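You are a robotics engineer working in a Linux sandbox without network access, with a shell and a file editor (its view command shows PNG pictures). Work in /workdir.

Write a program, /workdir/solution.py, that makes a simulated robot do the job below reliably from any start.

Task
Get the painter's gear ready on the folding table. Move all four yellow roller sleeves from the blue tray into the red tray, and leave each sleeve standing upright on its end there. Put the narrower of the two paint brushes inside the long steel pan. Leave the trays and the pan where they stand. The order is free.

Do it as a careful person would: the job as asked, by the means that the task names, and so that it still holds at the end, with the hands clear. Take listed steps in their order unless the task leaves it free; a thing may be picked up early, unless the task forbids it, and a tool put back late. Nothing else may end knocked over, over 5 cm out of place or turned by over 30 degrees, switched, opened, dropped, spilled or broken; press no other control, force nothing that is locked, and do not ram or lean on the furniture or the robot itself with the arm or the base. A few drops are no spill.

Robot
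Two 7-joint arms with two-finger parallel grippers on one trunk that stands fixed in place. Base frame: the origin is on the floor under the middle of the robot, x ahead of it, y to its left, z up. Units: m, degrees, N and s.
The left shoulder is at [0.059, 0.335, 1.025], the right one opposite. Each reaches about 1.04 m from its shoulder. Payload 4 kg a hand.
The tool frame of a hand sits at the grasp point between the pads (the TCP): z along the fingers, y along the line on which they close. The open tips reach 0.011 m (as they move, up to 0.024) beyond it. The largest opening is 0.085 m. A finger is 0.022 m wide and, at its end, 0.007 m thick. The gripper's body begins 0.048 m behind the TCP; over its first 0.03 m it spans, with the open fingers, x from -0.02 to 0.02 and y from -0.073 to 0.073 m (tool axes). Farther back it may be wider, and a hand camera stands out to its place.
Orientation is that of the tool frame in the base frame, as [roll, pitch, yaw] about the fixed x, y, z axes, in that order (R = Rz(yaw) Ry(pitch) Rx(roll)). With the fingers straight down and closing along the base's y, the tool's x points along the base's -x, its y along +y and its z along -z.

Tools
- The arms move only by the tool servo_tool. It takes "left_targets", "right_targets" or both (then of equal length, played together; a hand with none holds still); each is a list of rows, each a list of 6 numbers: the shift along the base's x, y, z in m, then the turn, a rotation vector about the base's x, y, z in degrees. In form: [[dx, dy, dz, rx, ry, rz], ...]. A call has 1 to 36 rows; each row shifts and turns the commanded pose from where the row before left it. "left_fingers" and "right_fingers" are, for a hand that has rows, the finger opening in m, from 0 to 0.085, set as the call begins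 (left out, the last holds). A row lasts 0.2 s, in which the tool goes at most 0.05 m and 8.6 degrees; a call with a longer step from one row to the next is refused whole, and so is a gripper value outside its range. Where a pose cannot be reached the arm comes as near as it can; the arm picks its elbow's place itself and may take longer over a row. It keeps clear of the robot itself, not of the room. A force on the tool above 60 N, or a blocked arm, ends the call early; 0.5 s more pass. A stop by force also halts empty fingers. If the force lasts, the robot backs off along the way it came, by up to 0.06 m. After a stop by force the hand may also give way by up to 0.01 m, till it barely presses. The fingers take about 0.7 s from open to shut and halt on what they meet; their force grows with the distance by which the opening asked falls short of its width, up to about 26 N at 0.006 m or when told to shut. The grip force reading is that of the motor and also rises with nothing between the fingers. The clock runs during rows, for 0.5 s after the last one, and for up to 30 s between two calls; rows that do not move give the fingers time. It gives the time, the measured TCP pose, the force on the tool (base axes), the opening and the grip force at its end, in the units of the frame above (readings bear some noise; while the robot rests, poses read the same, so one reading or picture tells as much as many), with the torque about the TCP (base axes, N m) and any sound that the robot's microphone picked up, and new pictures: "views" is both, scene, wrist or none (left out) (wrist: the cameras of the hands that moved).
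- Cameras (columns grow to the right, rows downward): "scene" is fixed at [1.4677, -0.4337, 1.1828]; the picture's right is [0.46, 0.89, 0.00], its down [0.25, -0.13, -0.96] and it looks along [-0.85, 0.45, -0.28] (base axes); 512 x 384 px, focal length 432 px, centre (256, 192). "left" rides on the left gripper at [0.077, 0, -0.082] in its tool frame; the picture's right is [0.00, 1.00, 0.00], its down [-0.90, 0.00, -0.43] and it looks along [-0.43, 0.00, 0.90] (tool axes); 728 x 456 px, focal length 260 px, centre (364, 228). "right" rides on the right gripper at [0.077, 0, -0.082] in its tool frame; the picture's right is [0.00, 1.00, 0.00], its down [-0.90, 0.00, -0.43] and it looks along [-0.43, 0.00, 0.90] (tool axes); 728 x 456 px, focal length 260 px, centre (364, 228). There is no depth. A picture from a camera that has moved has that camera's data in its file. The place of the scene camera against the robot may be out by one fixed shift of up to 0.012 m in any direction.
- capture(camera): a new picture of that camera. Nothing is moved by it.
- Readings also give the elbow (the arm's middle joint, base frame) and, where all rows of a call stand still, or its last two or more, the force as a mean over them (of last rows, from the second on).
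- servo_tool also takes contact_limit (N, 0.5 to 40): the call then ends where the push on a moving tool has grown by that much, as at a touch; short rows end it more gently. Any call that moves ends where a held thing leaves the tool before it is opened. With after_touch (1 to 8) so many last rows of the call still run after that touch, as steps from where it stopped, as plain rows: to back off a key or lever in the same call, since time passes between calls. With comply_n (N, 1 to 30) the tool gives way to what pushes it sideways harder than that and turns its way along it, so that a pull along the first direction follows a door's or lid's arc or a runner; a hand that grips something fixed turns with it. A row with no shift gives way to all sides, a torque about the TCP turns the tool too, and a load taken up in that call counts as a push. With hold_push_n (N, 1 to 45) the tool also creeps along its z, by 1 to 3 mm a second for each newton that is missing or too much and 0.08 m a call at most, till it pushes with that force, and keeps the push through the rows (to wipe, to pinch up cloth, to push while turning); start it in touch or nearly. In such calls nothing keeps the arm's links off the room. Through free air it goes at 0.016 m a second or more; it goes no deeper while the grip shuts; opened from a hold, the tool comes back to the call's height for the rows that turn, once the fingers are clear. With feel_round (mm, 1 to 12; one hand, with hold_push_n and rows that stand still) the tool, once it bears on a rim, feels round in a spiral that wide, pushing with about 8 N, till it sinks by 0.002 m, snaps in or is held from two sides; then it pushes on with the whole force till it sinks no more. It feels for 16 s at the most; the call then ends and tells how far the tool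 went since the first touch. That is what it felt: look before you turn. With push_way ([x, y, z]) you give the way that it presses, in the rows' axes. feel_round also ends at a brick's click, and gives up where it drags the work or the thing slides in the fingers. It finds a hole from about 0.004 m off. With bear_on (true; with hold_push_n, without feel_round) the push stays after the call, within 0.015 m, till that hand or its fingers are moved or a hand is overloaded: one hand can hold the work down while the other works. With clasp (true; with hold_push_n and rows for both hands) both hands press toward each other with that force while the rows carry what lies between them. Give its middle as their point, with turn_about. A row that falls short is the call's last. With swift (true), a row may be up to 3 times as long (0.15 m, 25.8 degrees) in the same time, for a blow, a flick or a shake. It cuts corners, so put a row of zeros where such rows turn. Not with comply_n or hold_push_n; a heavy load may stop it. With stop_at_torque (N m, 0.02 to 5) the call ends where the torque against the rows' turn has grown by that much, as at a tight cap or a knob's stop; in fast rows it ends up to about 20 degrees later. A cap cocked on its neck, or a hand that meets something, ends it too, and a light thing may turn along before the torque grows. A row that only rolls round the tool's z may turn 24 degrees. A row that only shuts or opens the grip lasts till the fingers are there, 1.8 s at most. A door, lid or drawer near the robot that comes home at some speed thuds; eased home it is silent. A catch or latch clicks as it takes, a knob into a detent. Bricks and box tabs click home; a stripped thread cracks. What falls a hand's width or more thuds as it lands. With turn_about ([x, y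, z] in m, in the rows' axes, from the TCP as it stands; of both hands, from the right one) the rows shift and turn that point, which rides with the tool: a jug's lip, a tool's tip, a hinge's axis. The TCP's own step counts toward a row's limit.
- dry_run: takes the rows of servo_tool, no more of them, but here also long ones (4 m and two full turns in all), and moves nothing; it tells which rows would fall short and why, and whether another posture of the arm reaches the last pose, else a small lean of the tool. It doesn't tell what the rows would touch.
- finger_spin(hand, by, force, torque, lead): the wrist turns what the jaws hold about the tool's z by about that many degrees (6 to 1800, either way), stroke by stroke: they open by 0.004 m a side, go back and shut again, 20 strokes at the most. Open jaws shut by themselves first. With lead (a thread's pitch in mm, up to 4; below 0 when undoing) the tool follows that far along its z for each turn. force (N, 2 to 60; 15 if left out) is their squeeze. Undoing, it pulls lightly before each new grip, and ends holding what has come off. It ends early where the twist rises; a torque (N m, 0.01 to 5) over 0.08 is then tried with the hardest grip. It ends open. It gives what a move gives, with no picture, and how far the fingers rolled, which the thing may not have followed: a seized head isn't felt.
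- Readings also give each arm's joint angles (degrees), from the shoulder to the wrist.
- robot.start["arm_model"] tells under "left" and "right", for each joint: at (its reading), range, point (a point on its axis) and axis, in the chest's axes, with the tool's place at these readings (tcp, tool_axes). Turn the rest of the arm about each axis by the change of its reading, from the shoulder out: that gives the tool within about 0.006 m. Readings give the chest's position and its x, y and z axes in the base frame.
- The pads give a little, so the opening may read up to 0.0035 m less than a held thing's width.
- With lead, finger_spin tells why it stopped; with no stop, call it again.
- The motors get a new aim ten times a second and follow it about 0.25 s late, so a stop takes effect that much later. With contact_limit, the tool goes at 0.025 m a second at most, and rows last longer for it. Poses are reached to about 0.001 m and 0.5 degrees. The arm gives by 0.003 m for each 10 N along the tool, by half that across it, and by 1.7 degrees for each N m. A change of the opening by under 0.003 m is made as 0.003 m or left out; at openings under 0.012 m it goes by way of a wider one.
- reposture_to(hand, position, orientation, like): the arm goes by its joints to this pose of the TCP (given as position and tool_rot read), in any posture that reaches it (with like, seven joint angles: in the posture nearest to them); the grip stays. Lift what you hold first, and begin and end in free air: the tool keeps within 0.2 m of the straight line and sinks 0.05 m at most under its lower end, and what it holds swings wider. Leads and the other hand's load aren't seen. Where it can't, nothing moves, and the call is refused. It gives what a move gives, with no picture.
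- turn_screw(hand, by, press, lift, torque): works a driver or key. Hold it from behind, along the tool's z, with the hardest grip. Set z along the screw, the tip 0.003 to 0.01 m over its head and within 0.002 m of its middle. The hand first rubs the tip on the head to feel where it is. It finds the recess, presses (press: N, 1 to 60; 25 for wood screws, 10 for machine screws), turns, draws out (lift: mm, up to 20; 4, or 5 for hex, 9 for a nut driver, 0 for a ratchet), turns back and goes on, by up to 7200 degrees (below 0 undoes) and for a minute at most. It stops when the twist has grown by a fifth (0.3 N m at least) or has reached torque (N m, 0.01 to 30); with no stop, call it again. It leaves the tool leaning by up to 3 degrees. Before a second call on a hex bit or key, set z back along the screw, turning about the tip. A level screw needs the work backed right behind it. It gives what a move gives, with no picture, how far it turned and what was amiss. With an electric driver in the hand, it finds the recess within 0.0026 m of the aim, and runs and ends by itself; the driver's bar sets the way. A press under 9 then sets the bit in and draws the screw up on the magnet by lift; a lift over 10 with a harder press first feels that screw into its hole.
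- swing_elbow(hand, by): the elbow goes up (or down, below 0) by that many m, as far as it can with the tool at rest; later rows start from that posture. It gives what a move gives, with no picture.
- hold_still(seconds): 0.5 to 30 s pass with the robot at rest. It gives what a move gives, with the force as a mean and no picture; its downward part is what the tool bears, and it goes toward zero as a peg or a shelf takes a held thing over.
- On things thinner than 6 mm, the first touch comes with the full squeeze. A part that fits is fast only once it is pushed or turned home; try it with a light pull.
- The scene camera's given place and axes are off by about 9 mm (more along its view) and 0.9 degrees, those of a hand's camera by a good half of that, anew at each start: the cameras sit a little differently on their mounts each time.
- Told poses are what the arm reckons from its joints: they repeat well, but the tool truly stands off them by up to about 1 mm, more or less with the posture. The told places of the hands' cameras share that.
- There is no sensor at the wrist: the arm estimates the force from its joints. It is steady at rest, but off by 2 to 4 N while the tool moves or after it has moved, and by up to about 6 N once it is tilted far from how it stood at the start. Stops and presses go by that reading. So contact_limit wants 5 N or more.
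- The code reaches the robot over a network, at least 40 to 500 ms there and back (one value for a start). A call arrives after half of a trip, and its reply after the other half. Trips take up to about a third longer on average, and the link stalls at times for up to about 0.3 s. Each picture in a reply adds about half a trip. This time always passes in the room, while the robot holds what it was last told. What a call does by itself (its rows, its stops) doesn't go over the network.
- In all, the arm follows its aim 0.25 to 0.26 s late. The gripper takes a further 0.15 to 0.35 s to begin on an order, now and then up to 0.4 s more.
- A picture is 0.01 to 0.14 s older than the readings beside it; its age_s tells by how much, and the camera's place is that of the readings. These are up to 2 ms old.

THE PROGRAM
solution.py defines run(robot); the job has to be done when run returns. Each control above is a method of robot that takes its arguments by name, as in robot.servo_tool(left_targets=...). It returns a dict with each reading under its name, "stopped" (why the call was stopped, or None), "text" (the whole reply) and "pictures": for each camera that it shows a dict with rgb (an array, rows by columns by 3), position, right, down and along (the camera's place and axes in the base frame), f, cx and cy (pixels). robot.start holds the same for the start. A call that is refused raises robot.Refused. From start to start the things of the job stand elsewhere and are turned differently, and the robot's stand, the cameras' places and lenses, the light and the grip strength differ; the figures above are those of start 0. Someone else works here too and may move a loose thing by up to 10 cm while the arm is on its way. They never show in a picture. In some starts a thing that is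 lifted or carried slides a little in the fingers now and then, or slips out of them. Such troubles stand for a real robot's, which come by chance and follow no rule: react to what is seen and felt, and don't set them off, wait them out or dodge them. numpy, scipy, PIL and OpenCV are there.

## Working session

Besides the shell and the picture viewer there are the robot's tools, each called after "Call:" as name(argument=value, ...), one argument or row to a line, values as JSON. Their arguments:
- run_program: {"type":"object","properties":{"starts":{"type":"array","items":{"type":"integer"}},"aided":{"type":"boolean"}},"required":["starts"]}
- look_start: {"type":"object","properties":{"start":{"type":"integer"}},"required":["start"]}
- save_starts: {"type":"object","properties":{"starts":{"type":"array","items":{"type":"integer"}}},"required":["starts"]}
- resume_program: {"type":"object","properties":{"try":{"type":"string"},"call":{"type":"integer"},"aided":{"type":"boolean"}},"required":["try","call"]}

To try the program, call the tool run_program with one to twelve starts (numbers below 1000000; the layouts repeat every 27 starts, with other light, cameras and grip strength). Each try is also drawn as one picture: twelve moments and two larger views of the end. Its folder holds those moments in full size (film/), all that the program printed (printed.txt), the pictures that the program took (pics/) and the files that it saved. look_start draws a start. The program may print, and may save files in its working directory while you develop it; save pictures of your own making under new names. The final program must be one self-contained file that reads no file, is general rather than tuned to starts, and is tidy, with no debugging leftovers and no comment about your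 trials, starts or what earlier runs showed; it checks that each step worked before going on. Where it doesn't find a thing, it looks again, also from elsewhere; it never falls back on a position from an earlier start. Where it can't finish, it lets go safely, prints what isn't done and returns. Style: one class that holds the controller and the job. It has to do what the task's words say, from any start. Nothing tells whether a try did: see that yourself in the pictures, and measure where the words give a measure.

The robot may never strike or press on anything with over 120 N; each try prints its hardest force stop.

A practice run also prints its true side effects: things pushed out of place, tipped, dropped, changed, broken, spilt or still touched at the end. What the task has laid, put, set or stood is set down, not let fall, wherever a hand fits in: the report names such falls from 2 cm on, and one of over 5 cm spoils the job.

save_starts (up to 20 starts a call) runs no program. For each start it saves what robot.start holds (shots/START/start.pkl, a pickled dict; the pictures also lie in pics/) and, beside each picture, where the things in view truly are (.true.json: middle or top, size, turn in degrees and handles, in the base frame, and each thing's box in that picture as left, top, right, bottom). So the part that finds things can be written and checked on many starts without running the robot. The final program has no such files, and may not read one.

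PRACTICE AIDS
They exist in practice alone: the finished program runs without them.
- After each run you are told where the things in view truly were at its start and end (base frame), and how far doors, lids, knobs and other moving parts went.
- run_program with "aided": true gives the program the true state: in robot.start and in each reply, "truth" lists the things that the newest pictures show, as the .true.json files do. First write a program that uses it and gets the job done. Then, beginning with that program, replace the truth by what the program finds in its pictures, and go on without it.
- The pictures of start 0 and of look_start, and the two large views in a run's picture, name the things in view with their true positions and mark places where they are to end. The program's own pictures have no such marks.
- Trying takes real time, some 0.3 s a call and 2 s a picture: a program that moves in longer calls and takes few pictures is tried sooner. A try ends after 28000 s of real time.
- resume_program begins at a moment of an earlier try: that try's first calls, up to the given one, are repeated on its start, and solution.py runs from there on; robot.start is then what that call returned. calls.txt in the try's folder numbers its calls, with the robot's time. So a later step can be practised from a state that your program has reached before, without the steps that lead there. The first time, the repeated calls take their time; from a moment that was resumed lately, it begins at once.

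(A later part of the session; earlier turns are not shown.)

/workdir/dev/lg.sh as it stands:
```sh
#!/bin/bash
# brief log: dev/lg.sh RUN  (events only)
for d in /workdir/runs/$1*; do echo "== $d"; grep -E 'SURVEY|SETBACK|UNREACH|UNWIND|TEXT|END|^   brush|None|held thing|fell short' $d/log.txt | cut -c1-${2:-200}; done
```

```bash
cd /workdir; dev/lg.sh 009; echo; awk '/rests_in_pan/{f=1} f' runs/009_start2/log.txt | cut -c1-190
```

```text
== /workdir/runs/009_start0
SURVEY 11.0s 28.1 red 0.96 [0.641, -0.33, 0.8] y90 p0 blue 0.85 [0.64, -0.052, 0.8] y90 p0 pan 0.79 [0.629, 0.28, 0.82] y90 p0 
   brush 0.83 [0.898, 0.164, 0.747] y150 p0 w0.052 wide 0.77 [0.906, -0.032, 0.747] y168 p0 w0.073 
SURVEY 11.4s 212.5 red 0.86 [0.641, -0.332, 0.8] y90 p0 blue 0.97 [0.64, -0.051, 0.8] y90 p0 pan 0.80 [0.63, 0.28, 0.82] y90 p0 
   brush 0.73 [0.628, 0.269, 0.747] y89 p0 w0.054 wide 0.77 [0.906, -0.032, 0.747] y168 p0 w0.074 
END 227.7 0.7397493392880741 {'left': [-0.54, 0.64, -0.26, 1.92, -2.69, 13.24], 'right': [0.55, -0.1, -0.46, -4.01, -3.65, 3.93]}
== /workdir/runs/009_start12
SURVEY 10.5s 28.7 red 0.82 [0.691, -0.38, 0.8] y90 p0 blue 0.82 [0.691, -0.103, 0.8] y90 p0 pan 0.83 [0.68, 0.229, 0.82] y90 p0 
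   brush 0.79 [0.949, 0.113, 0.747] y150 p0 w0.052 wide 0.76 [0.956, -0.083, 0.747] y168 p0 w0.075 
SURVEY 11.0s 210.2 red 0.86 [0.692, -0.384, 0.8] y90 p0 blue 0.83 [0.691, -0.102, 0.8] y90 p0 pan 0.75 [0.683, 0.229, 0.82] y90 p0 
   brush 0.82 [0.684, 0.221, 0.747] y88 p0 w0.051 wide 0.74 [0.957, -0.083, 0.747] y168 p0 w0.075 
END 225.1 0.7398440029395164 {'left': [-0.08, 0.29, 0.55, -0.99, 4.17, 9.28], 'right': [-0.1, -0.19, -0.05, 2.03, 2.6, 0.53]}
== /workdir/runs/009_start15
SURVEY 11.2s 31.2 red 0.97 [0.64, -0.281, 0.799] y90 p0 blue 0.88 [0.639, -0.001, 0.799] y90 p0 pan 0.80 [0.629, 0.327, 0.819] y90 p0 
   brush 0.82 [0.898, 0.212, 0.747] y150 p0 w0.052 wide 0.73 [0.905, 0.016, 0.747] y168 p0 w0.075 
  192.4 l n10 [0.9221, 0.1941, 0.8453] tw-30 ti36 err69.8 o0.0 g27.9 F[1.1, -3.6, 3.9] j[1, 72, -11, 31, -8, 46, 32]  stopped in row 5 (left hand): the held thing left the tool; the comman
SETBACK 193.7
SURVEY 11.2s 210.2 red 0.90 [0.64, -0.281, 0.799] y90 p0 blue 0.96 [0.639, -0.001, 0.799] y90 p0 pan 0.90 [0.629, 0.327, 0.819] y90 p0 
   brush 0.84 [0.897, 0.209, 0.747] y150 p0 w0.051 wide 0.78 [0.906, 0.016, 0.747] y168 p0 w0.072 
SURVEY 10.8s 275.6 red 0.91 [0.64, -0.281, 0.799] y90 p0 blue 0.96 [0.639, -0.001, 0.799] y90 p0 pan 0.83 [0.629, 0.327, 0.819] y90 p0 
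   brush 0.84 [0.625, 0.315, 0.747] y90 p0 w0.051 wide 0.76 [0.906, 0.016, 0.747] y168 p0 w0.072 
END 290.6 0.7393292453080572 {'left': [-0.25, 0.19, -0.13, 5.52, -6.83, 1.15], 'right': [-0.1, 0.26, 0.0, -1.99, 4.56, -1.9]}
== /workdir/runs/009_start2
SURVEY 10.7s 38.7 red 0.89 [0.637, -0.228, 0.8] y90 p0 blue 0.73 [0.638, 0.051, 0.8] y90 p0 pan 0.84 [0.627, 0.377, 0.82] y90 p0 
   brush 0.84 [0.896, 0.264, 0.747] y150 p0 w0.051 wide 0.72 [0.903, 0.067, 0.747] y168 p0 w0.075 
  219.4 l n10 [0.9202, 0.2455, 0.8441] tw-30 ti34 err72.3 o0.0 g36.5 F[2.1, 1.5, 0.2] j[0, 72, -1, 28, -20, 52, 39]  stopped in row 5 (left hand): the held thing left the tool; the comman
SETBACK 220.8
SURVEY 10.7s 240.5 red 0.77 [0.638, -0.228, 0.8] y90 p0 blue 0.85 [0.638, 0.05, 0.8] y90 p0 pan 0.85 [0.627, 0.377, 0.82] y90 p0 
   brush 0.83 [0.896, 0.261, 0.747] y150 p0 w0.050 wide 0.79 [0.904, 0.067, 0.747] y168 p0 w0.072 
  268.5 l n15 [0.9313, 0.2431, 0.7777] tw-30 ti34 err9.1 o0.0459 g1.4 F[-1.2, 2.2, 8.6] j[1, 79, 7, 24, -30, 49, 43] [10] fell short
SETBACK 268.5
  272.0 l n13 [0.8356, 0.2438, 1.1116] tw-30 ti34 err8.7 o0.0459 g0.0 F[1.6, 2.5, -0.9] j[2, 49, 10, 28, -26, 74, 34]  fell short
SURVEY 11.1s 288.3 red 0.71 [0.638, -0.228, 0.8] y90 p0 blue 0.84 [0.638, 0.05, 0.8] y90 p0 pan 0.83 [0.628, 0.377, 0.82] y90 p0 
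   brush 0.81 [0.947, 0.263, 0.747] y148 p0 w0.051 wide 0.77 [0.903, 0.067, 0.747] y168 p0 w0.074 
SURVEY 10.1s 362.4 red 0.77 [0.638, -0.227, 0.8] y90 p0 blue 0.84 [0.638, 0.051, 0.8] y90 p0 pan 0.84 [0.627, 0.378, 0.82] y90 p0 
   brush 0.86 [0.627, 0.373, 0.747] y90 p0 w0.051 wide 0.79 [0.903, 0.068, 0.747] y168 p0 w0.072 
END 377.5 0.7398538869638134 {'left': [0.29, -0.34, -0.29, -2.33, -2.56, 1.3], 'right': [-0.29, 0.26, 0.28, -5.68, -2.94, -5.48]}
== /workdir/runs/009_start22
SURVEY 11.0s 37.7 red 0.97 [0.64, -0.279, 0.8] y90 p0 blue 0.84 [0.641, 0.0, 0.8] y90 p0 pan 0.85 [0.632, 0.327, 0.82] y90 p0 
   brush 0.83 [0.9, 0.213, 0.748] y150 p0 w0.051 wide 0.74 [0.906, 0.017, 0.748] y168 p0 w0.073 
SURVEY 11.0s 253.4 red 0.92 [0.64, -0.279, 0.8] y90 p0 blue 0.96 [0.641, 0.0, 0.8] y90 p0 pan 0.89 [0.632, 0.327, 0.82] y90 p0 
   brush 0.87 [0.632, 0.321, 0.748] y90 p0 w0.051 wide 0.73 [0.907, 0.017, 0.748] y168 p0 w0.072 
END 269.3 0.7403013436797645 {'left': [-0.36, -0.17, 0.39, -3.5, -5.15, -1.4], 'right': [0.24, 0.14, 0.36, 8.33, 1.77, 4.21]}
== /workdir/runs/009_start9
UNWIND right [18.0, 35.7, 57.0, 64.8, -47.7, 65.5, 35.0] [-10.9, 29.3, -1.4, 63.1, -6.0, 55.3, 12.1] 27.1 clock: 27.1
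SURVEY 11.3s 32.0 red 0.90 [0.64, -0.428, 0.799] y90 p0 blue 0.64 [0.641, -0.15, 0.799] y90 p0 pan 0.75 [0.631, 0.184, 0.819] y90 p0 
   brush 0.84 [0.899, 0.066, 0.746] y149 p0 w0.052 wide 0.78 [0.907, -0.13, 0.746] y168 p0 w0.075 
SURVEY 11.4s 216.7 red 0.80 [0.641, -0.431, 0.799] y90 p0 blue 0.88 [0.641, -0.148, 0.799] y90 p0 pan 0.72 [0.633, 0.184, 0.819] y91 p0 
   brush 0.79 [0.634, 0.179, 0.746] y90 p0 w0.051 wide 0.77 [0.906, -0.13, 0.746] y168 p0 w0.075 
END 232.0 0.7388330260010028 {'left': [-0.05, -0.36, -0.07, 3.43, 1.12, 0.76], 'right': [0.41, 0.31, 0.45, -2.74, 0.38, 4.48]}

CHOOSE 0.4s 0.84 [0.896, 0.264, 0.747] y150 p0 w0.051 rests_in_pan ('left', '[0.927, 0.246, 0.769] tw-30 ti34', 0.046)
  207.6 l n22 [0.8788, 0.2732, 0.8518] tw-30 ti34 err0.6 o0.0465 g0.1 F[1.6, 2.9, -0.6] j[-4, 63, -4, 47, -22, 43, 46] [0.046] 
   FIT 34 wood 0.79 [0.898, 0.264, 0.747] y150 p0 w0.051 n 147 shift [2.2, -0.2, 0.0]
      true [0.898, 0.265, 0.748] 150.0 0
  209.8 l n4 [0.9006, 0.2618, 0.8184] tw-30 ti34 err0.8 o0.0465 g0.1 F[0.8, 2.4, -0.9] j[-3, 69, -3, 39, -22, 44, 44]  
  213.7 l n15 [0.9292, 0.2454, 0.7688] tw-30 ti34 err0.4 o0.0465 g0.1 F[0.8, 1.2, 0.6] j[-1, 80, -1, 23, -21, 49, 41] [10] 
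   FIT 35 wood 0.76 [0.898, 0.264, 0.747] y150 p0 w0.051 n 75 shift [0.0, -0.2, 0.0]
      true [0.898, 0.265, 0.748] 150.0 0
  217.3 l n7 [0.9288, 0.2455, 0.7692] tw-30 ti34 err0.8 o0.0221 g44.8 F[1.2, 0.7, 0.6] j[0, 80, -1, 24, -21, 48, 41] [0.0] 
  219.4 l n10 [0.9202, 0.2455, 0.8441] tw-30 ti34 err72.3 o0.0 g36.5 F[2.1, 1.5, 0.2] j[0, 72, -1, 28, -20, 52, 39]  stopped in row 5 (left hand): the held thing left the tool; the comman
  220.8 l n3 [0.92, 0.2456, 0.8439] tw-30 ti34 err0.3 o0.0 g36.4 F[0.9, 2.0, 0.4] j[0, 72, -1, 28, -20, 52, 39]  
SETBACK 220.8
  223.9 l n11 [0.8361, 0.2462, 1.1197] tw-30 ti34 err0.6 o0.0 g36.4 F[-1.2, 0.9, -1.8] j[0, 50, 0, 25, -17, 75, 30]  
SURVEY 10.7s 240.5 red 0.77 [0.638, -0.228, 0.8] y90 p0 blue 0.85 [0.638, 0.05, 0.8] y90 p0 pan 0.85 [0.627, 0.377, 0.82] y90 p0 
   brush 0.83 [0.896, 0.261, 0.747] y150 p0 w0.050 wide 0.79 [0.904, 0.067, 0.747] y168 p0 w0.072 
   sleeves 0.95 [0.593, -0.165, 0.974] y0 p0 | 0.97 [0.683, -0.165, 0.974] y0 p0 | 0.94 [0.591, -0.292, 0.974] y0 p0 | 0.94 [0.68, -0.294, 0.974] y0 p0
  256.8 r n16 [0.5, -0.581, 1.1197] tw0 ti15 err1.0 o0.0851 g0.0 F[0.0, 0.6, -0.2] j[-56, 20, -31, 73, 3, 76, 27]  
CHOOSE 0.4s 0.83 [0.896, 0.261, 0.747] y150 p0 w0.050 rests_in_pan ('left', '[0.927, 0.243, 0.769] tw-30 ti34', 0.046)
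  262.3 l n18 [0.8792, 0.2711, 0.8514] tw-31 ti34 err0.4 o0.0459 g0.1 F[0.2, 3.7, 1.6] j[-1, 63, 4, 48, -32, 44, 50] [0.046] 
   FIT 44 wood 0.79 [0.898, 0.261, 0.747] y150 p0 w0.050 n 144 shift [1.7, -0.3, 0.0]
      true [0.898, 0.263, 0.748] 150.0 0
  264.6 l n4 [0.8995, 0.259, 0.8187] tw-31 ti34 err1.1 o0.0459 g0.1 F[0.3, 2.6, 0.6] j[0, 69, 5, 40, -31, 45, 48]  
  268.5 l n15 [0.9313, 0.2431, 0.7777] tw-30 ti34 err9.1 o0.0459 g1.4 F[-1.2, 2.2, 8.6] j[1, 79, 7, 24, -30, 49, 43] [10] fell short
SETBACK 268.5
  272.0 l n13 [0.8356, 0.2438, 1.1116] tw-30 ti34 err8.7 o0.0459 g0.0 F[1.6, 2.5, -0.9] j[2, 49, 10, 28, -26, 74, 34]  fell short
SURVEY 11.1s 288.3 red 0.71 [0.638, -0.228, 0.8] y90 p0 blue 0.84 [0.638, 0.05, 0.8] y90 p0 pan 0.83 [0.628, 0.377, 0.82] y90 p0 
   brush 0.81 [0.947, 0.263, 0.747] y148 p0 w0.051 wide 0.77 [0.903, 0.067, 0.747] y168 p0 w0.074 
   sleeves 0.97 [0.683, -0.165, 0.974] y0 p0 | 0.95 [0.593, -0.165, 0.974] y0 p0 | 0.94 [0.591, -0.292, 0.974] y0 p0 | 0.94 [0.68, -0.294, 0.974] y0 p0
  304.7 r n16 [0.4999, -0.5818, 1.1191] tw0 ti15 err2.0 o0.0848 g0.1 F[0.6, 0.6, 0.4] j[-59, 21, -35, 74, 5, 75, 26]  
CHOOSE 0.3s 0.81 [0.947, 0.263, 0.747] y148 p0 w0.051 rests_in_pan ('left', '[0.973, 0.247, 0.767] tw-32 ti48', 0.046)
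  310.4 l n19 [0.9099, 0.2866, 0.8336] tw-31 ti48 err0.3 o0.0459 g0.1 F[1.2, 0.6, 1.2] j[-6, 66, 2, 54, -61, 34, 82] [0.046] 
   FIT 53 wood 0.85 [0.949, 0.264, 0.747] y149 p0 w0.051 n 140 shift [1.2, 0.3, 0.0]
      true [0.949, 0.265, 0.748] 149.0 0
  312.7 l n4 [0.9358, 0.2708, 0.8067] tw-31 ti48 err1.1 o0.0459 g0.1 F[2.6, 3.6, 1.3] j[-4, 72, 5, 44, -59, 35, 76]  
  316.8 l n16 [0.9746, 0.2476, 0.7674] tw-31 ti48 err0.6 o0.0459 g0.1 F[1.3, 3.4, 0.4] j[-1, 84, 11, 24, -55, 40, 63] [10] 
   FIT 54 wood 0.77 [0.949, 0.263, 0.747] y149 p0 w0.051 n 72 shift [0.7, -0.7, 0.0]
      true [0.949, 0.265, 0.748] 149.0 0
  320.3 l n7 [0.9747, 0.2476, 0.7672] tw-31 ti48 err0.5 o0.0221 g44.7 F[1.8, 3.1, 0.5] j[-1, 84, 11, 24, -55, 40, 63] [0.0] 
  323.9 l n11 [0.9657, 0.2476, 0.9268] tw-31 ti48 err0.8 o0.0221 g44.4 F[1.0, -1.2, -1.2] j[0, 70, 17, 26, -53, 50, 54]  
  329.4 l n23 [0.6279, 0.3543, 0.9265] tw-90 ti66 err0.9 o0.0221 g44.7 F[3.8, 1.7, -2.0] j[-32, 64, -10, 57, -48, 96, 127]  
   FIT 55 steel 0.68 [0.63, 0.383, 0.82] y90 p0 n 41 shift [2.5, 5.5, 0.0]
      true [0.628, 0.376, 0.895] 89.0 22
  331.7 l n2 [0.6302, 0.3601, 0.9265] tw-90 ti66 err0.9 o0.0221 g44.6 F[3.0, 1.2, -0.7] j[-33, 65, -10, 55, -47, 97, 126]  
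  333.9 l n7 [0.6308, 0.3597, 0.8519] tw-90 ti66 err0.8 o0.0221 g45.1 F[0.6, -0.4, 0.5] j[-32, 71, -8, 55, -47, 94, 132]  
  336.6 l n9 [0.6308, 0.3595, 0.8171] tw-90 ti66 err0.8 o0.0221 g44.7 F[1.2, 0.8, 2.4] j[-32, 75, -8, 54, -46, 92, 134] [6.0] 
  338.1 l n3 [0.6308, 0.3597, 0.8172] tw-90 ti66 err0.7 o0.0221 g45.1 F[1.5, 1.2, 2.2] j[-32, 75, -8, 54, -47, 92, 134]  
  340.8 l n7 [0.6308, 0.3597, 0.817] tw-90 ti66 err0.7 o0.0307 g0.3 F[0.2, 1.9, 0.6] j[-32, 75, -8, 54, -47, 92, 134] [0.031] 
  343.4 l n9 [0.6304, 0.3594, 0.9168] tw-90 ti66 err0.9 o0.0307 g0.2 F[2.0, 0.9, -0.7] j[-32, 66, -8, 55, -48, 97, 127]  
  345.9 l n8 [0.6299, 0.3596, 1.119] tw-90 ti66 err1.0 o0.0307 g0.1 F[3.4, 2.3, -0.7] j[-32, 54, -11, 42, -53, 111, 106]  
SURVEY 10.1s 362.4 red 0.77 [0.638, -0.227, 0.8] y90 p0 blue 0.84 [0.638, 0.051, 0.8] y90 p0 pan 0.84 [0.627, 0.378, 0.82] y90 p0 
   brush 0.86 [0.627, 0.373, 0.747] y90 p0 w0.051 wide 0.79 [0.903, 0.068, 0.747] y168 p0 w0.072 
   sleeves 0.94 [0.68, -0.294, 0.974] y0 p0 | 0.97 [0.683, -0.165, 0.974] y0 p0 | 0.94 [0.591, -0.292, 0.974] y0 p0 | 0.95 [0.593, -0.165, 0.974] y0 p0
END 377.5 0.7398538869638134 {'left': [0.29, -0.34, -0.29, -2.33, -2.56, 1.3], 'right': [-0.29, 0.26, 0.28, -5.68, -2.94, -5.48]}
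```

Call:
run_program(
  starts=[101,102,103,104,105,106,107,108,109,110,111,112],
  aided=true,
)

```text
start 101: the program ran to its end; ended at 251 s after 136 calls; force stops 0; side effects: none; picture: runs/010_start101/film.png
truly, at the start (base frame, m): roller sleeve middle [0.595, -0.11, 0.859], turned 0.0 degrees; brass tee bin top [0.64, -0.33, 0.744], turned 0.0 degrees; roller sleeve middle [0.595, 0.01, 0.859], turned 0.0 degrees; roller sleeve middle [0.685, -0.11, 0.859], turned 0.0 degrees; roller sleeve middle [0.685, 0.01, 0.859], turned 0.0 degrees; sash brush middle [0.898, 0.165, 0.748], turned 150.0 degrees; mud pan middle [0.63, 0.28, 0.78], turned 90.0 degrees; brass tee bin middle [0.64, -0.33, 0.77], turned 0.0 degrees; copper elbow bin middle [0.64, -0.05, 0.77], turned 0.0 degrees
truly, at the end (base frame, m): roller sleeve middle [0.592, -0.392, 0.859], turned 0.0 degrees; roller sleeve middle [0.594, -0.266, 0.859], turned 0.0 degrees; roller sleeve middle [0.685, -0.394, 0.859], turned 0.0 degrees; roller sleeve middle [0.685, -0.266, 0.859], turned 0.0 degrees; sash brush middle [0.632, 0.272, 0.752], turned 90.0 degrees; mud pan middle [0.631, 0.28, 0.78], turned 90.0 degrees
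Done.

start 102: the program ran to its end; ended at 241 s after 136 calls; force stops 0; side effects: none; picture: runs/010_start102/film.png
truly, at the start (base frame, m): roller sleeve middle [0.595, -0.01, 0.859], turned 0.0 degrees; brass tee bin top [0.64, -0.23, 0.744], turned 0.0 degrees; roller sleeve middle [0.595, 0.11, 0.859], turned 0.0 degrees; roller sleeve middle [0.685, -0.01, 0.859], turned 0.0 degrees; roller sleeve middle [0.685, 0.11, 0.859], turned 0.0 degrees; sash brush middle [0.898, 0.265, 0.748], turned 150.0 degrees; mud pan middle [0.63, 0.38, 0.78], turned 90.0 degrees; brass tee bin middle [0.64, -0.23, 0.77], turned 0.0 degrees; copper elbow bin middle [0.64, 0.05, 0.77], turned 0.0 degrees
truly, at the end (base frame, m): roller sleeve middle [0.594, -0.294, 0.859], turned 0.0 degrees; brass tee bin top [0.64, -0.23, 0.744], turned 0.0 degrees; roller sleeve middle [0.594, -0.165, 0.859], turned 0.0 degrees; roller sleeve middle [0.683, -0.294, 0.859], turned 0.0 degrees; roller sleeve middle [0.684, -0.166, 0.859], turned 0.0 degrees; sash brush middle [0.633, 0.372, 0.752], turned 90.0 degrees; mud pan middle [0.63, 0.38, 0.78], turned 90.0 degrees
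truly, parts that move: heat pump remote power button slides from 0 (shut) to 3 (open) mm: -0 at the start, -0 to -0 on the way, -0 at the end; heat pump remote warmer button slides from 0 (shut) to 3 (open) mm: -0 at the start, -0 to -0 on the way, -0 at the end; heat pump remote cooler button slides from 0 (shut) to 3 (open) mm: -0 at the start, -0 to -0 on the way, -0 at the end
Done.

start 103: the program ran to its end; ended at 228 s after 138 calls; force stops 0; side effects: none; picture: runs/010_start103/film.png
truly, at the start (base frame, m): roller sleeve middle [0.595, -0.06, 0.859], turned 0.0 degrees; brass tee bin top [0.64, -0.28, 0.744], turned 0.0 degrees; roller sleeve middle [0.595, 0.06, 0.859], turned 0.0 degrees; roller sleeve middle [0.685, -0.06, 0.859], turned 0.0 degrees; roller sleeve middle [0.685, 0.06, 0.859], turned 0.0 degrees; sash brush middle [0.898, 0.215, 0.748], turned 150.0 degrees; mud pan middle [0.63, 0.33, 0.78], turned 90.0 degrees; brass tee bin middle [0.64, -0.28, 0.77], turned 0.0 degrees; copper elbow bin middle [0.64, 0.0, 0.77], turned 0.0 degrees
truly, at the end (base frame, m): roller sleeve middle [0.594, -0.343, 0.859], turned 0.0 degrees; roller sleeve middle [0.595, -0.217, 0.859], turned 0.0 degrees; roller sleeve middle [0.684, -0.344, 0.859], turned 0.0 degrees; roller sleeve middle [0.682, -0.217, 0.859], turned 0.0 degrees; sash brush middle [0.627, 0.32, 0.752], turned 90.0 degrees; mud pan middle [0.629, 0.33, 0.78], turned 90.0 degrees
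truly, parts that move: tape measure hook slides from 0 (shut) to 70 (open) mm: -0 at the start, -0 to -0 on the way, -0 at the end; heat pump remote power button slides from 0 (shut) to 3 (open) mm: -0 at the start, -0 to -0 on the way, -0 at the end; heat pump remote cooler button slides from 0 (shut) to 3 (open) mm: -0 at the start, -0 to -0 on the way, -0 at the end
Done.

start 104: the program ran to its end; ended at 272 s after 136 calls; force stops 0; side effects: none; picture: runs/010_start104/film.png
truly, at the start (base frame, m): roller sleeve middle [0.595, -0.16, 0.859], turned 0.0 degrees; brass tee bin top [0.64, -0.38, 0.744], turned 0.0 degrees; roller sleeve middle [0.595, -0.04, 0.859], turned 0.0 degrees; roller sleeve middle [0.685, -0.16, 0.859], turned 0.0 degrees; roller sleeve middle [0.685, -0.04, 0.859], turned 0.0 degrees; sash brush middle [0.898, 0.115, 0.748], turned 150.0 degrees; mud pan middle [0.63, 0.23, 0.78], turned 90.0 degrees; brass tee bin middle [0.64, -0.38, 0.77], turned 0.0 degrees; copper elbow bin middle [0.64, -0.1, 0.77], turned 0.0 degrees
truly, at the end (base frame, m): roller sleeve middle [0.594, -0.444, 0.859], turned 0.0 degrees; roller sleeve middle [0.595, -0.316, 0.859], turned 0.0 degrees; roller sleeve middle [0.684, -0.445, 0.859], turned 0.0 degrees; roller sleeve middle [0.684, -0.317, 0.859], turned 0.0 degrees; sash brush middle [0.635, 0.227, 0.752], turned 90.0 degrees; mud pan middle [0.634, 0.23, 0.78], turned 91.0 degrees; brass tee bin middle [0.64, -0.38, 0.77], turned 0.0 degrees
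Done.

start 105: the program ran to its end; ended at 329 s after 182 calls; force stops 0; side effects: none; picture: runs/010_start105/film.png
truly, at the start (base frame, m): roller sleeve middle [0.595, -0.11, 0.859], turned 0.0 degrees; brass tee bin top [0.64, -0.33, 0.744], turned 0.0 degrees; roller sleeve middle [0.595, 0.01, 0.859], turned 0.0 degrees; roller sleeve middle [0.685, -0.11, 0.859], turned 0.0 degrees; roller sleeve middle [0.685, 0.01, 0.859], turned 0.0 degrees; sash brush middle [0.898, 0.165, 0.748], turned 150.0 degrees; mud pan middle [0.63, 0.28, 0.78], turned 90.0 degrees; copper elbow bin middle [0.64, -0.05, 0.77], turned 0.0 degrees; brass tee bin middle [0.64, -0.33, 0.77], turned 0.0 degrees
truly, at the end (base frame, m): roller sleeve middle [0.593, -0.393, 0.859], turned 0.0 degrees; roller sleeve middle [0.596, -0.265, 0.859], turned 0.0 degrees; roller sleeve middle [0.684, -0.392, 0.859], turned 1.0 degrees; roller sleeve middle [0.684, -0.266, 0.859], turned 0.0 degrees; sash brush middle [0.63, 0.273, 0.752], turned 90.0 degrees; mud pan middle [0.63, 0.28, 0.78], turned 90.0 degrees
truly, parts that move: tape measure hook slides from 0 (shut) to 70 (open) mm: -0 at the start, -0 to -0 on the way, -0 at the end; heat pump remote power button slides from 0 (shut) to 3 (open) mm: -0 at the start, -0 to -0 on the way, -0 at the end; heat pump remote warmer button slides from 0 (shut) to 3 (open) mm: -0 at the start, -0 to -0 on the way, -0 at the end; heat pump remote cooler button slides from 0 (shut) to 3 (open) mm: -0 at the start, -0 to -0 on the way, -0 at the end
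Looking again: the thing to be picked up isn't where it was
Looking again: the left hand lost what it held
Done.

start 106: the program ran to its end; ended at 250 s after 137 calls; force stops 0; side effects: none; picture: runs/010_start106/film.png
truly, at the start (base frame, m): roller sleeve middle [0.595, -0.01, 0.859], turned 0.0 degrees; brass tee bin top [0.64, -0.23, 0.744], turned 0.0 degrees; roller sleeve middle [0.595, 0.11, 0.859], turned 0.0 degrees; roller sleeve middle [0.685, -0.01, 0.859], turned 0.0 degrees; roller sleeve middle [0.685, 0.11, 0.859], turned 0.0 degrees; sash brush middle [0.898, 0.265, 0.748], turned 150.0 degrees; mud pan middle [0.63, 0.38, 0.78], turned 90.0 degrees; brass tee bin middle [0.64, -0.23, 0.77], turned 0.0 degrees; copper elbow bin middle [0.64, 0.05, 0.77], turned 0.0 degrees
truly, at the end (base frame, m): roller sleeve middle [0.593, -0.294, 0.859], turned 0.0 degrees; brass tee bin top [0.64, -0.23, 0.744], turned 0.0 degrees; roller sleeve middle [0.594, -0.167, 0.859], turned 0.0 degrees; roller sleeve middle [0.683, -0.296, 0.859], turned 0.0 degrees; roller sleeve middle [0.683, -0.169, 0.859], turned 0.0 degrees; sash brush middle [0.63, 0.371, 0.752], turned 89.0 degrees; mud pan middle [0.63, 0.38, 0.78], turned 90.0 degrees
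Done.

start 107: the program ran to its end; ended at 249 s after 136 calls; force stops 0; side effects: none; picture: runs/010_start107/film.png
truly, at the start (base frame, m): roller sleeve middle [0.595, -0.11, 0.859], turned 0.0 degrees; brass tee bin top [0.64, -0.33, 0.744], turned 0.0 degrees; roller sleeve middle [0.595, 0.01, 0.859], turned 0.0 degrees; roller sleeve middle [0.685, -0.11, 0.859], turned 0.0 degrees; roller sleeve middle [0.685, 0.01, 0.859], turned 0.0 degrees; sash brush middle [0.898, 0.165, 0.748], turned 150.0 degrees; mud pan middle [0.63, 0.28, 0.78], turned 90.0 degrees; copper elbow bin middle [0.64, -0.05, 0.77], turned 0.0 degrees
truly, at the end (base frame, m): roller sleeve middle [0.593, -0.393, 0.859], turned 0.0 degrees; roller sleeve middle [0.594, -0.264, 0.859], turned 0.0 degrees; roller sleeve middle [0.685, -0.394, 0.859], turned 0.0 degrees; roller sleeve middle [0.684, -0.265, 0.859], turned 0.0 degrees; sash brush middle [0.633, 0.273, 0.752], turned 90.0 degrees; mud pan middle [0.631, 0.28, 0.78], turned 90.0 degrees
truly, parts that move: heat pump remote power button slides from 0 (shut) to 3 (open) mm: -0 at the start, -0 to -0 on the way, -0 at the end
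Done.

start 108: the program ran to its end; ended at 311 s after 160 calls; force stops 0; side effects: none; picture: runs/010_start108/film.png
truly, at the start (base frame, m): roller sleeve middle [0.595, -0.11, 0.859], turned 0.0 degrees; brass tee bin top [0.64, -0.33, 0.744], turned 0.0 degrees; roller sleeve middle [0.595, 0.01, 0.859], turned 0.0 degrees; roller sleeve middle [0.685, -0.11, 0.859], turned 0.0 degrees; roller sleeve middle [0.685, 0.01, 0.859], turned 0.0 degrees; sash brush middle [0.898, 0.165, 0.748], turned 150.0 degrees; mud pan middle [0.63, 0.28, 0.78], turned 90.0 degrees; copper elbow bin middle [0.64, -0.05, 0.77], turned 0.0 degrees; brass tee bin middle [0.64, -0.33, 0.77], turned 0.0 degrees
truly, at the end (base frame, m): roller sleeve middle [0.594, -0.392, 0.859], turned 0.0 degrees; roller sleeve middle [0.594, -0.264, 0.859], turned 0.0 degrees; roller sleeve middle [0.685, -0.393, 0.859], turned 0.0 degrees; roller sleeve middle [0.684, -0.265, 0.859], turned 0.0 degrees; sash brush middle [0.628, 0.273, 0.752], turned 91.0 degrees; mud pan middle [0.629, 0.28, 0.78], turned 90.0 degrees
Done.

start 109: the program ran to its end; ended at 238 s after 137 calls; force stops 0; side effects: none; picture: runs/010_start109/film.png
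truly, at the start (base frame, m): roller sleeve middle [0.595, -0.11, 0.859], turned 0.0 degrees; brass tee bin top [0.64, -0.33, 0.744], turned 0.0 degrees; roller sleeve middle [0.595, 0.01, 0.859], turned 0.0 degrees; roller sleeve middle [0.685, -0.11, 0.859], turned 0.0 degrees; roller sleeve middle [0.685, 0.01, 0.859], turned 0.0 degrees; sash brush middle [0.898, 0.165, 0.748], turned 150.0 degrees; mud pan middle [0.63, 0.28, 0.78], turned 90.0 degrees; brass tee bin middle [0.64, -0.33, 0.77], turned 0.0 degrees; copper elbow bin middle [0.64, -0.05, 0.77], turned 0.0 degrees
truly, at the end (base frame, m): roller sleeve middle [0.595, -0.394, 0.859], turned 0.0 degrees; roller sleeve middle [0.597, -0.265, 0.859], turned 0.0 degrees; roller sleeve middle [0.684, -0.394, 0.859], turned 0.0 degrees; roller sleeve middle [0.685, -0.266, 0.859], turned 0.0 degrees; sash brush middle [0.634, 0.272, 0.752], turned 89.0 degrees; mud pan middle [0.631, 0.28, 0.78], turned 90.0 degrees
Done.

start 110: the program ran to its end; ended at 357 s after 181 calls; force stops 0; side effects: none; picture: runs/010_start110/film.png
truly, at the start (base frame, m): roller sleeve middle [0.595, -0.01, 0.859], turned 0.0 degrees; brass tee bin top [0.64, -0.23, 0.744], turned 0.0 degrees; roller sleeve middle [0.595, 0.11, 0.859], turned 0.0 degrees; roller sleeve middle [0.685, -0.01, 0.859], turned 0.0 degrees; roller sleeve middle [0.685, 0.11, 0.859], turned 0.0 degrees; sash brush middle [0.898, 0.265, 0.748], turned 150.0 degrees; mud pan middle [0.63, 0.38, 0.78], turned 90.0 degrees; brass tee bin middle [0.64, -0.23, 0.77], turned 0.0 degrees; copper elbow bin middle [0.64, 0.05, 0.77], turned 0.0 degrees
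truly, at the end (base frame, m): roller sleeve middle [0.593, -0.294, 0.859], turned 0.0 degrees; brass tee bin top [0.64, -0.23, 0.744], turned 0.0 degrees; roller sleeve middle [0.593, -0.166, 0.859], turned 0.0 degrees; roller sleeve middle [0.683, -0.294, 0.859], turned 0.0 degrees; roller sleeve middle [0.682, -0.165, 0.859], turned 0.0 degrees; sash brush middle [0.632, 0.375, 0.752], turned 90.0 degrees; mud pan middle [0.63, 0.38, 0.78], turned 90.0 degrees
Looking again: the left hand lost what it held
Looking again: the left hand touched something on its way down
Done.

start 111: the program ran to its end; ended at 244 s after 138 calls; force stops 0; side effects: none; picture: runs/010_start111/film.png
truly, at the start (base frame, m): roller sleeve middle [0.595, -0.01, 0.859], turned 0.0 degrees; brass tee bin top [0.64, -0.23, 0.744], turned 0.0 degrees; roller sleeve middle [0.595, 0.11, 0.859], turned 0.0 degrees; roller sleeve middle [0.685, -0.01, 0.859], turned 0.0 degrees; roller sleeve middle [0.685, 0.11, 0.859], turned 0.0 degrees; sash brush middle [0.898, 0.265, 0.748], turned 150.0 degrees; mud pan middle [0.63, 0.38, 0.78], turned 90.0 degrees; brass tee bin middle [0.64, -0.23, 0.77], turned 0.0 degrees; copper elbow bin middle [0.64, 0.05, 0.77], turned 0.0 degrees
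truly, at the end (base frame, m): roller sleeve middle [0.594, -0.294, 0.859], turned 0.0 degrees; brass tee bin top [0.64, -0.23, 0.744], turned 0.0 degrees; roller sleeve middle [0.596, -0.164, 0.859], turned 0.0 degrees; roller sleeve middle [0.684, -0.293, 0.859], turned 0.0 degrees; roller sleeve middle [0.684, -0.165, 0.859], turned 0.0 degrees; sash brush middle [0.631, 0.372, 0.752], turned 90.0 degrees; mud pan middle [0.63, 0.38, 0.78], turned 90.0 degrees
truly, parts that move: heat pump remote power button slides from 0 (shut) to 3 (open) mm: -0 at the start, -0 to -0 on the way, -0 at the end; heat pump remote warmer button slides from 0 (shut) to 3 (open) mm: -0 at the start, -0 to -0 on the way, -0 at the end; heat pump remote cooler button slides from 0 (shut) to 3 (open) mm: -0 at the start, -0 to -0 on the way, -0 at the end
Done.

start 112: the program ran to its end; ended at 267 s after 137 calls; force stops 0; side effects: none; picture: runs/010_start112/film.png
truly, at the start (base frame, m): roller sleeve middle [0.595, -0.06, 0.859], turned 0.0 degrees; brass tee bin top [0.64, -0.28, 0.744], turned 0.0 degrees; roller sleeve middle [0.595, 0.06, 0.859], turned 0.0 degrees; roller sleeve middle [0.685, -0.06, 0.859], turned 0.0 degrees; roller sleeve middle [0.685, 0.06, 0.859], turned 0.0 degrees; sash brush middle [0.898, 0.215, 0.748], turned 150.0 degrees; mud pan middle [0.63, 0.33, 0.78], turned 90.0 degrees; brass tee bin middle [0.64, -0.28, 0.77], turned 0.0 degrees; copper elbow bin middle [0.64, 0.0, 0.77], turned 0.0 degrees
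truly, at the end (base frame, m): roller sleeve middle [0.593, -0.345, 0.859], turned 0.0 degrees; roller sleeve middle [0.594, -0.216, 0.859], turned 0.0 degrees; roller sleeve middle [0.685, -0.346, 0.859], turned 0.0 degrees; roller sleeve middle [0.685, -0.217, 0.859], turned 0.0 degrees; sash brush middle [0.63, 0.32, 0.752], turned 90.0 degrees; mud pan middle [0.63, 0.33, 0.78], turned 90.0 degrees
Done.
```

```bash
cd /workdir; for s in 104 109; do echo == $s; awk '/rests_in_pan/{f=1} f' runs/010_start$s/log.txt | cut -c1-170 | sed -n '1,19p'; done; dev/lg.sh 010_start108; dev/lg.sh 010_start105; grep -B6 -A1 SETBACK runs/010_start105/log.txt | cut -c1-170;  grep -B6 -A3 SETBACK runs/010_start110/log.txt | cut -c1-170; grep -E "brush 0" runs/010_start110/log.txt; grep -c UNWIND runs/010*/log.txt | tr '\n' ' '; grep -h UNREACH runs/010*/log.txt | cut -c1-300
```

```text
== 104
CHOOSE 0.5s 0.82 [0.9, 0.114, 0.746] y150 p0 w0.051 rests_in_pan ('left', '[0.93, 0.097, 0.767] tw-30 ti38', 0.046)
  203.2 l n25 [0.8769, 0.1272, 0.8464] tw-30 ti38 err0.8 o0.0464 g0.1 F[-1.1, 0.5, -0.4] j[8, 63, -4, 52, -19, 31, 34] [0.046] 
   FIT 34 wood 0.73 [0.9, 0.115, 0.746] y150 p0 w0.051 n 133 shift [0.0, 0.3, 0.0]
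      true [0.898, 0.115, 0.748] 150.0 0
  205.4 l n4 [0.8984, 0.1156, 0.8147] tw-30 ti38 err0.4 o0.0464 g0.1 F[-0.9, 0.9, 0.3] j[9, 69, -3, 43, -18, 33, 33]  
  209.6 l n16 [0.9303, 0.0964, 0.7665] tw-30 ti38 err1.3 o0.0464 g0.1 F[-1.2, 0.3, 1.1] j[11, 81, 0, 25, -18, 39, 29] [10] 
   FIT 35 wood 0.80 [0.9, 0.114, 0.746] y150 p0 w0.051 n 72 shift [0.1, -0.2, 0.0]
      true [0.898, 0.115, 0.748] 150.0 0
  213.1 l n7 [0.9304, 0.0964, 0.7671] tw-30 ti38 err1.0 o0.022 g23.4 F[-1.4, 0.7, 1.0] j[11, 81, 0, 25, -18, 39, 29] [0.0] 
  216.4 l n10 [0.917, 0.099, 0.9134] tw-30 ti38 err1.2 o0.022 g23.3 F[-1.1, 0.0, -1.6] j[11, 68, 1, 26, -16, 50, 25]  
  221.3 l n20 [0.632, 0.2008, 0.9129] tw-90 ti50 err2.2 o0.022 g23.6 F[0.3, 1.4, -0.1] j[-30, 57, -39, 74, -20, 62, 105]  
   FIT 36 steel 0.79 [0.633, 0.23, 0.819] y90 p0 n 53 shift [2.1, -1.9, 0.0]
      true [0.632, 0.234, 0.886] 90.0 12
  223.5 l n2 [0.6337, 0.1995, 0.9128] tw-90 ti50 err1.7 o0.022 g23.7 F[-0.5, 1.3, 0.0] j[-29, 57, -39, 73, -20, 63, 104]  
  225.8 l n7 [0.6333, 0.1994, 0.8383] tw-90 ti50 err1.3 o0.022 g24.0 F[-0.6, 1.3, 0.3] j[-29, 64, -37, 75, -20, 57, 110]  
  228.4 l n9 [0.6342, 0.1984, 0.805] tw-90 ti50 err2.6 o0.022 g24.0 F[-1.2, 0.5, 5.7] j[-29, 67, -37, 75, -20, 54, 112] [6.0] 
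  229.9 l n3 [0.6342, 0.1984, 0.805] tw-90 ti50 err2.6 o0.022 g24.0 F[-1.3, 0.4, 5.4] j[-29, 67, -37, 75, -20, 54, 112]  
  232.4 l n7 [0.6333, 0.1989, 0.8045] tw-90 ti50 err1.8 o0.0292 g0.0 F[-0.9, 0.2, 4.9] j[-29, 67, -37, 75, -20, 54, 112] [0.031] 
  235.1 l n9 [0.634, 0.1994, 0.9031] tw-90 ti50 err1.7 o0.0313 g0.0 F[-0.9, 0.8, -1.1] j[-29, 58, -39, 74, -21, 62, 106]  
== 109
CHOOSE 0.5s 0.78 [0.9, 0.162, 0.746] y150 p0 w0.052 rests_in_pan ('left', '[0.93, 0.144, 0.768] tw-30 ti36', 0.046)
  178.7 l n24 [0.8804, 0.1734, 0.8495] tw-31 ti36 err1.4 o0.0464 g0.1 F[1.2, 1.9, 2.1] j[-1, 65, -19, 48, 2, 37, 27] [0.046] 
   FIT 34 wood 0.77 [0.901, 0.162, 0.746] y150 p0 w0.052 n 134 shift [1.1, -0.6, 0.0]
      true [0.898, 0.165, 0.748] 150.0 0
  180.3 l n4 [0.9012, 0.1613, 0.8163] tw-31 ti36 err0.4 o0.0464 g0.1 F[0.8, 1.1, 0.8] j[1, 71, -19, 40, 2, 38, 27]  
  184.0 l n15 [0.9309, 0.1427, 0.7679] tw-31 ti36 err1.2 o0.0464 g0.0 F[2.1, 0.9, 1.0] j[5, 82, -18, 21, 2, 45, 27] [10] 
   FIT 35 wood 0.82 [0.9, 0.162, 0.746] y150 p0 w0.052 n 70 shift [-0.4, 0.3, 0.0]
      true [0.898, 0.165, 0.748] 150.0 0
  186.9 l n7 [0.931, 0.143, 0.7687] tw-31 ti36 err1.3 o0.022 g40.8 F[2.3, 0.9, 1.7] j[5, 82, -18, 21, 2, 45, 27] [0.0] 
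  189.7 l n10 [0.9121, 0.145, 0.9151] tw-31 ti36 err1.6 o0.022 g40.7 F[2.8, 0.8, 0.6] j[4, 68, -17, 25, 2, 54, 24]  
  194.1 l n19 [0.6315, 0.2473, 0.9154] tw-90 ti48 err1.2 o0.022 g41.6 F[2.4, 2.0, 0.2] j[-39, 63, -56, 71, 0, 65, 93]  
   FIT 36 steel 0.79 [0.632, 0.274, 0.819] y90 p0 n 59 shift [0.4, -4.7, 0.0]
      true [0.632, 0.282, 0.886] 90.0 12
  195.5 l n2 [0.6315, 0.2421, 0.9149] tw-90 ti48 err1.5 o0.022 g40.4 F[1.3, 2.7, -0.7] j[-38, 63, -56, 71, 0, 65, 93]  
  197.5 l n7 [0.6319, 0.2427, 0.8399] tw-90 ti48 err0.8 o0.022 g40.6 F[1.2, 2.0, 1.7] j[-38, 70, -54, 73, 2, 59, 97]  
  199.9 l n9 [0.6318, 0.242, 0.8054] tw-90 ti48 err1.7 o0.022 g41.2 F[1.9, 2.1, 1.8] j[-37, 73, -53, 73, 3, 57, 99] [6.0] 
  201.2 l n3 [0.6318, 0.2419, 0.8053] tw-90 ti48 err1.7 o0.022 g41.0 F[1.8, 2.2, 1.7] j[-37, 73, -53, 73, 3, 56, 99]  
  203.6 l n7 [0.6317, 0.2418, 0.8054] tw-90 ti48 err1.9 o0.0308 g0.1 F[1.4, 1.5, 2.8] j[-37, 73, -53, 73, 3, 56, 99] [0.031] 
  206.0 l n9 [0.6317, 0.2423, 0.9052] tw-90 ti48 err1.4 o0.0308 g0.1 F[0.4, 0.3, 0.9] j[-38, 64, -56, 71, 0, 64, 94]  
== /workdir/runs/010_start108
SURVEY 12.4s 30.8 red 0.96 [0.638, -0.33, 0.798] y90 p0 blue 0.88 [0.638, -0.051, 0.798] y90 p0 pan 0.70 [0.627, 0.282, 0.818] y90 p0 
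   brush 0.82 [0.897, 0.167, 0.745] y150 p0 w0.051 wide 0.77 [0.904, -0.03, 0.745] y168 p0 w0.075 
SURVEY 48.7s 266.4 red 0.79 [0.639, -0.329, 0.798] y90 p0 blue 0.94 [0.638, -0.049, 0.798] y90 p0 pan 0.78 [0.626, 0.282, 0.818] y90 p0 
   brush 0.82 [0.625, 0.273, 0.759] y91 p-4 w0.050 wide 0.78 [0.905, -0.031, 0.745] y168 p0 w0.074 
CHOOSE 0.0s 0.56 [1.145, -0.752, 0.731] y-5 p-7 rests_in_tray None
SURVEY 12.8s 294.4 red 0.85 [0.638, -0.331, 0.798] y90 p0 blue 0.97 [0.638, -0.05, 0.798] y90 p0 pan 0.73 [0.626, 0.282, 0.818] y90 p0 
   brush 0.76 [0.624, 0.273, 0.745] y91 p0 w0.051 wide 0.75 [0.905, -0.03, 0.745] y168 p0 w0.075 
END 311.3 0.7375996705019907 {'left': [0.26, 0.58, 0.15, 4.32, -0.47, -2.94], 'right': [0.55, -0.21, -0.08, -4.85, -0.82, -0.38]}
== /workdir/runs/010_start105
SURVEY 10.8s 29.7 red 0.98 [0.639, -0.332, 0.798] y90 p0 blue 0.85 [0.64, -0.053, 0.798] y90 p0 pan 0.79 [0.63, 0.281, 0.818] y90 p0 
   brush 0.83 [0.899, 0.164, 0.746] y150 p0 w0.051 wide 0.79 [0.905, -0.033, 0.746] y168 p0 w0.074 
SETBACK 182.9
SURVEY 13.1s 199.3 red 0.85 [0.64, -0.333, 0.798] y89 p0 blue 0.97 [0.639, -0.052, 0.798] y90 p0 pan 0.78 [0.629, 0.281, 0.818] y90 p0 
   brush 0.80 [0.924, 0.232, 0.746] y148 p0 w0.052 wide 0.78 [0.906, -0.033, 0.746] y168 p0 w0.074 
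  232.1 l n11 [0.9437, 0.2158, 0.8946] tw-32 ti42 err25.7 o0.0 g23.1 F[-1.3, 1.1, 1.0] j[0, 70, -4, 27, -24, 48, 43]  stopped in row 8 (left hand): the held thing left the tool; the comman
SETBACK 233.3
SURVEY 12.4s 248.5 red 0.84 [0.64, -0.333, 0.798] y90 p0 blue 0.97 [0.639, -0.052, 0.798] y90 p0 pan 0.82 [0.629, 0.281, 0.818] y90 p0 
   brush 0.79 [0.926, 0.22, 0.746] y156 p0 w0.051 wide 0.80 [0.906, -0.033, 0.746] y168 p0 w0.074 
SURVEY 13.0s 311.9 red 0.86 [0.639, -0.333, 0.798] y89 p0 blue 0.97 [0.639, -0.052, 0.798] y90 p0 pan 0.81 [0.629, 0.281, 0.818] y90 p0 
   brush 0.84 [0.629, 0.272, 0.746] y90 p0 w0.051 wide 0.80 [0.906, -0.033, 0.746] y168 p0 w0.074 
END 328.9 0.7383734302552251 {'left': [-0.41, 0.38, -0.24, 1.29, 1.55, 9.45], 'right': [0.49, 0.2, 0.3, 5.66, 0.54, 1.92]}
   FIT 34 wood 0.78 [0.898, 0.165, 0.746] y150 p0 w0.051 n 147 shift [-0.4, 1.2, 0.0]
      true [0.898, 0.165, 0.748] 150.0 0
  179.3 l n4 [0.8991, 0.1644, 0.8153] tw-30 ti36 err1.1 o0.0463 g0.1 F[-2.0, 2.1, 0.8] j[3, 69, -10, 42, -9, 37, 32]  
  182.9 l n15 [0.9291, 0.1464, 0.7673] tw-30 ti36 err1.1 o0.0463 g0.1 F[-1.7, 1.5, 1.1] j[6, 80, -9, 24, -9, 43, 30] [10] 
   FIT 35 wood 0.00 [0.898, 0.165, 0.746] y150 p0 w0.051 n 74 shift [0.0, 0.0, 0.0]
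      true [0.923, 0.233, 0.748] 148.0 0
SETBACK 182.9
  186.5 l n14 [0.8407, 0.1585, 1.1187] tw-30 ti36 err1.1 o0.0463 g0.1 F[-2.4, 1.6, 1.0] j[6, 51, -8, 25, -7, 71, 22]  
--
  227.4 l n16 [0.9515, 0.2155, 0.7657] tw-32 ti42 err0.9 o0.0463 g0.0 F[-2.8, 0.9, 0.8] j[-1, 81, -5, 26, -26, 40, 49] [10] 
   FIT 45 wood 0.86 [0.924, 0.233, 0.746] y148 p0 w0.052 n 74 shift [0.1, 0.1, 0.0]
      true [0.923, 0.233, 0.748] 148.0 0
  230.0 l n7 [0.9515, 0.2155, 0.7661] tw-32 ti42 err0.6 o0.022 g32.9 F[-2.7, 0.7, 0.8] j[-1, 81, -5, 26, -26, 39, 49] [0.0] 
  232.1 l n11 [0.9437, 0.2158, 0.8946] tw-32 ti42 err25.7 o0.0 g23.1 F[-1.3, 1.1, 1.0] j[0, 70, -4, 27, -24, 48, 43]  stopped in row 8 (left hand): the held thing left th
  233.3 l n3 [0.9437, 0.2158, 0.8943] tw-32 ti42 err0.3 o0.0 g23.4 F[-1.0, 0.8, 0.9] j[0, 71, -4, 27, -24, 48, 42]  
SETBACK 233.3
  235.7 l n9 [0.876, 0.217, 1.118] tw-32 ti42 err0.4 o0.0 g23.1 F[-0.1, 3.1, 0.3] j[0, 52, -2, 25, -20, 66, 33]  
  198.9 l n16 [0.9321, 0.2455, 0.769] tw-30 ti36 err0.5 o0.0464 g0.1 F[-0.2, -2.7, 0.8] j[-2, 79, -4, 26, -20, 45, 43] [10] 
   FIT 35 wood 0.81 [0.901, 0.264, 0.747] y150 p0 w0.051 n 72 shift [-0.3, 0.0, 0.0]
      true [0.898, 0.265, 0.748] 150.0 0
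  201.9 l n7 [0.9322, 0.2457, 0.7697] tw-30 ti36 err1.1 o0.022 g20.9 F[-0.1, -2.3, 0.6] j[-2, 79, -4, 26, -20, 45, 43] [0.0] 
  204.4 l n10 [0.9211, 0.2451, 0.8968] tw-30 ti36 err18.8 o0.0 g16.5 F[0.9, -0.8, 0.4] j[-1, 69, -3, 27, -18, 54, 38]  stopped in row 8 (left hand): the held thing left t
  205.8 l n3 [0.9212, 0.2451, 0.8965] tw-30 ti36 err0.3 o0.0 g16.1 F[0.7, -0.6, 1.1] j[-1, 69, -3, 27, -19, 54, 38]  
SETBACK 205.8
  208.3 l n9 [0.8428, 0.2456, 1.1209] tw-30 ti36 err1.3 o0.0 g16.3 F[-0.1, -1.1, 0.3] j[-1, 50, -2, 27, -16, 72, 31]  
SURVEY 13.2s 223.0 red 0.85 [0.641, -0.228, 0.8] y90 p0 blue 0.84 [0.641, 0.051, 0.8] y90 p0 pan 0.84 [0.632, 0.378, 0.82] y90 p0 
   brush 0.83 [0.904, 0.265, 0.747] y154 p0 w0.051 wide 0.80 [0.908, 0.068, 0.747] y168 p0 w0.073 
--
CHOOSE 0.4s 0.83 [0.904, 0.265, 0.747] y154 p0 w0.051 rests_in_pan ('left', '[0.937, 0.25, 0.769] tw-26 ti34', 0.046)
  246.4 l n18 [0.8866, 0.2739, 0.8514] tw-26 ti34 err0.5 o0.0464 g0.0 F[-0.5, -0.5, -0.2] j[0, 63, 5, 47, -29, 42, 44] [0.046] 
   FIT 44 wood 0.75 [0.905, 0.265, 0.747] y154 p0 w0.051 n 139 shift [0.7, -0.7, 0.0]
      true [0.902, 0.266, 0.748] 154.0 0
  248.4 l n4 [0.9078, 0.263, 0.8182] tw-26 ti34 err0.7 o0.0464 g0.1 F[0.3, -0.8, 0.6] j[1, 69, 6, 39, -29, 44, 41]  
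  252.1 l n15 [0.9395, 0.2488, 0.778] tw-26 ti34 err9.3 o0.0468 g0.8 F[-2.0, -1.2, 7.6] j[2, 80, 8, 23, -28, 48, 36] [10] fell short
SETBACK 252.1
  255.5 l n13 [0.8417, 0.2504, 1.1112] tw-25 ti34 err8.8 o0.0464 g0.1 F[-0.6, -1.5, -1.0] j[3, 49, 11, 28, -24, 73, 28]  fell short
SURVEY 12.8s 270.1 red 0.84 [0.641, -0.228, 0.8] y90 p0 blue 0.85 [0.641, 0.051, 0.8] y90 p0 pan 0.78 [0.632, 0.378, 0.82] y89 p0 
   brush 0.86 [0.89, 0.311, 0.747] y154 p0 w0.051 wide 0.77 [0.908, 0.067, 0.747] y168 p0 w0.075 
   brush 0.85 [0.9, 0.264, 0.747] y150 p0 w0.051 wide 0.71 [0.907, 0.068, 0.747] y168 p0 w0.075 
   brush 0.83 [0.904, 0.265, 0.747] y154 p0 w0.051 wide 0.80 [0.908, 0.068, 0.747] y168 p0 w0.073 
   brush 0.86 [0.89, 0.311, 0.747] y154 p0 w0.051 wide 0.77 [0.908, 0.067, 0.747] y168 p0 w0.075 
   brush 0.86 [0.633, 0.373, 0.747] y90 p0 w0.050 wide 0.78 [0.907, 0.068, 0.747] y168 p0 w0.075 
runs/010_start101/log.txt:0 runs/010_start102/log.txt:0 runs/010_start103/log.txt:0 runs/010_start104/log.txt:0 runs/010_start105/log.txt:0 runs/010_start106/log.txt:0 runs/010_start107/log.txt:0 runs/010_start108/log.txt:0 runs/010_start109/log.txt:0 runs/010_start110/log.txt:0 runs/010_start111/log.txt:1 runs/010_start112/log.txt:0 
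```

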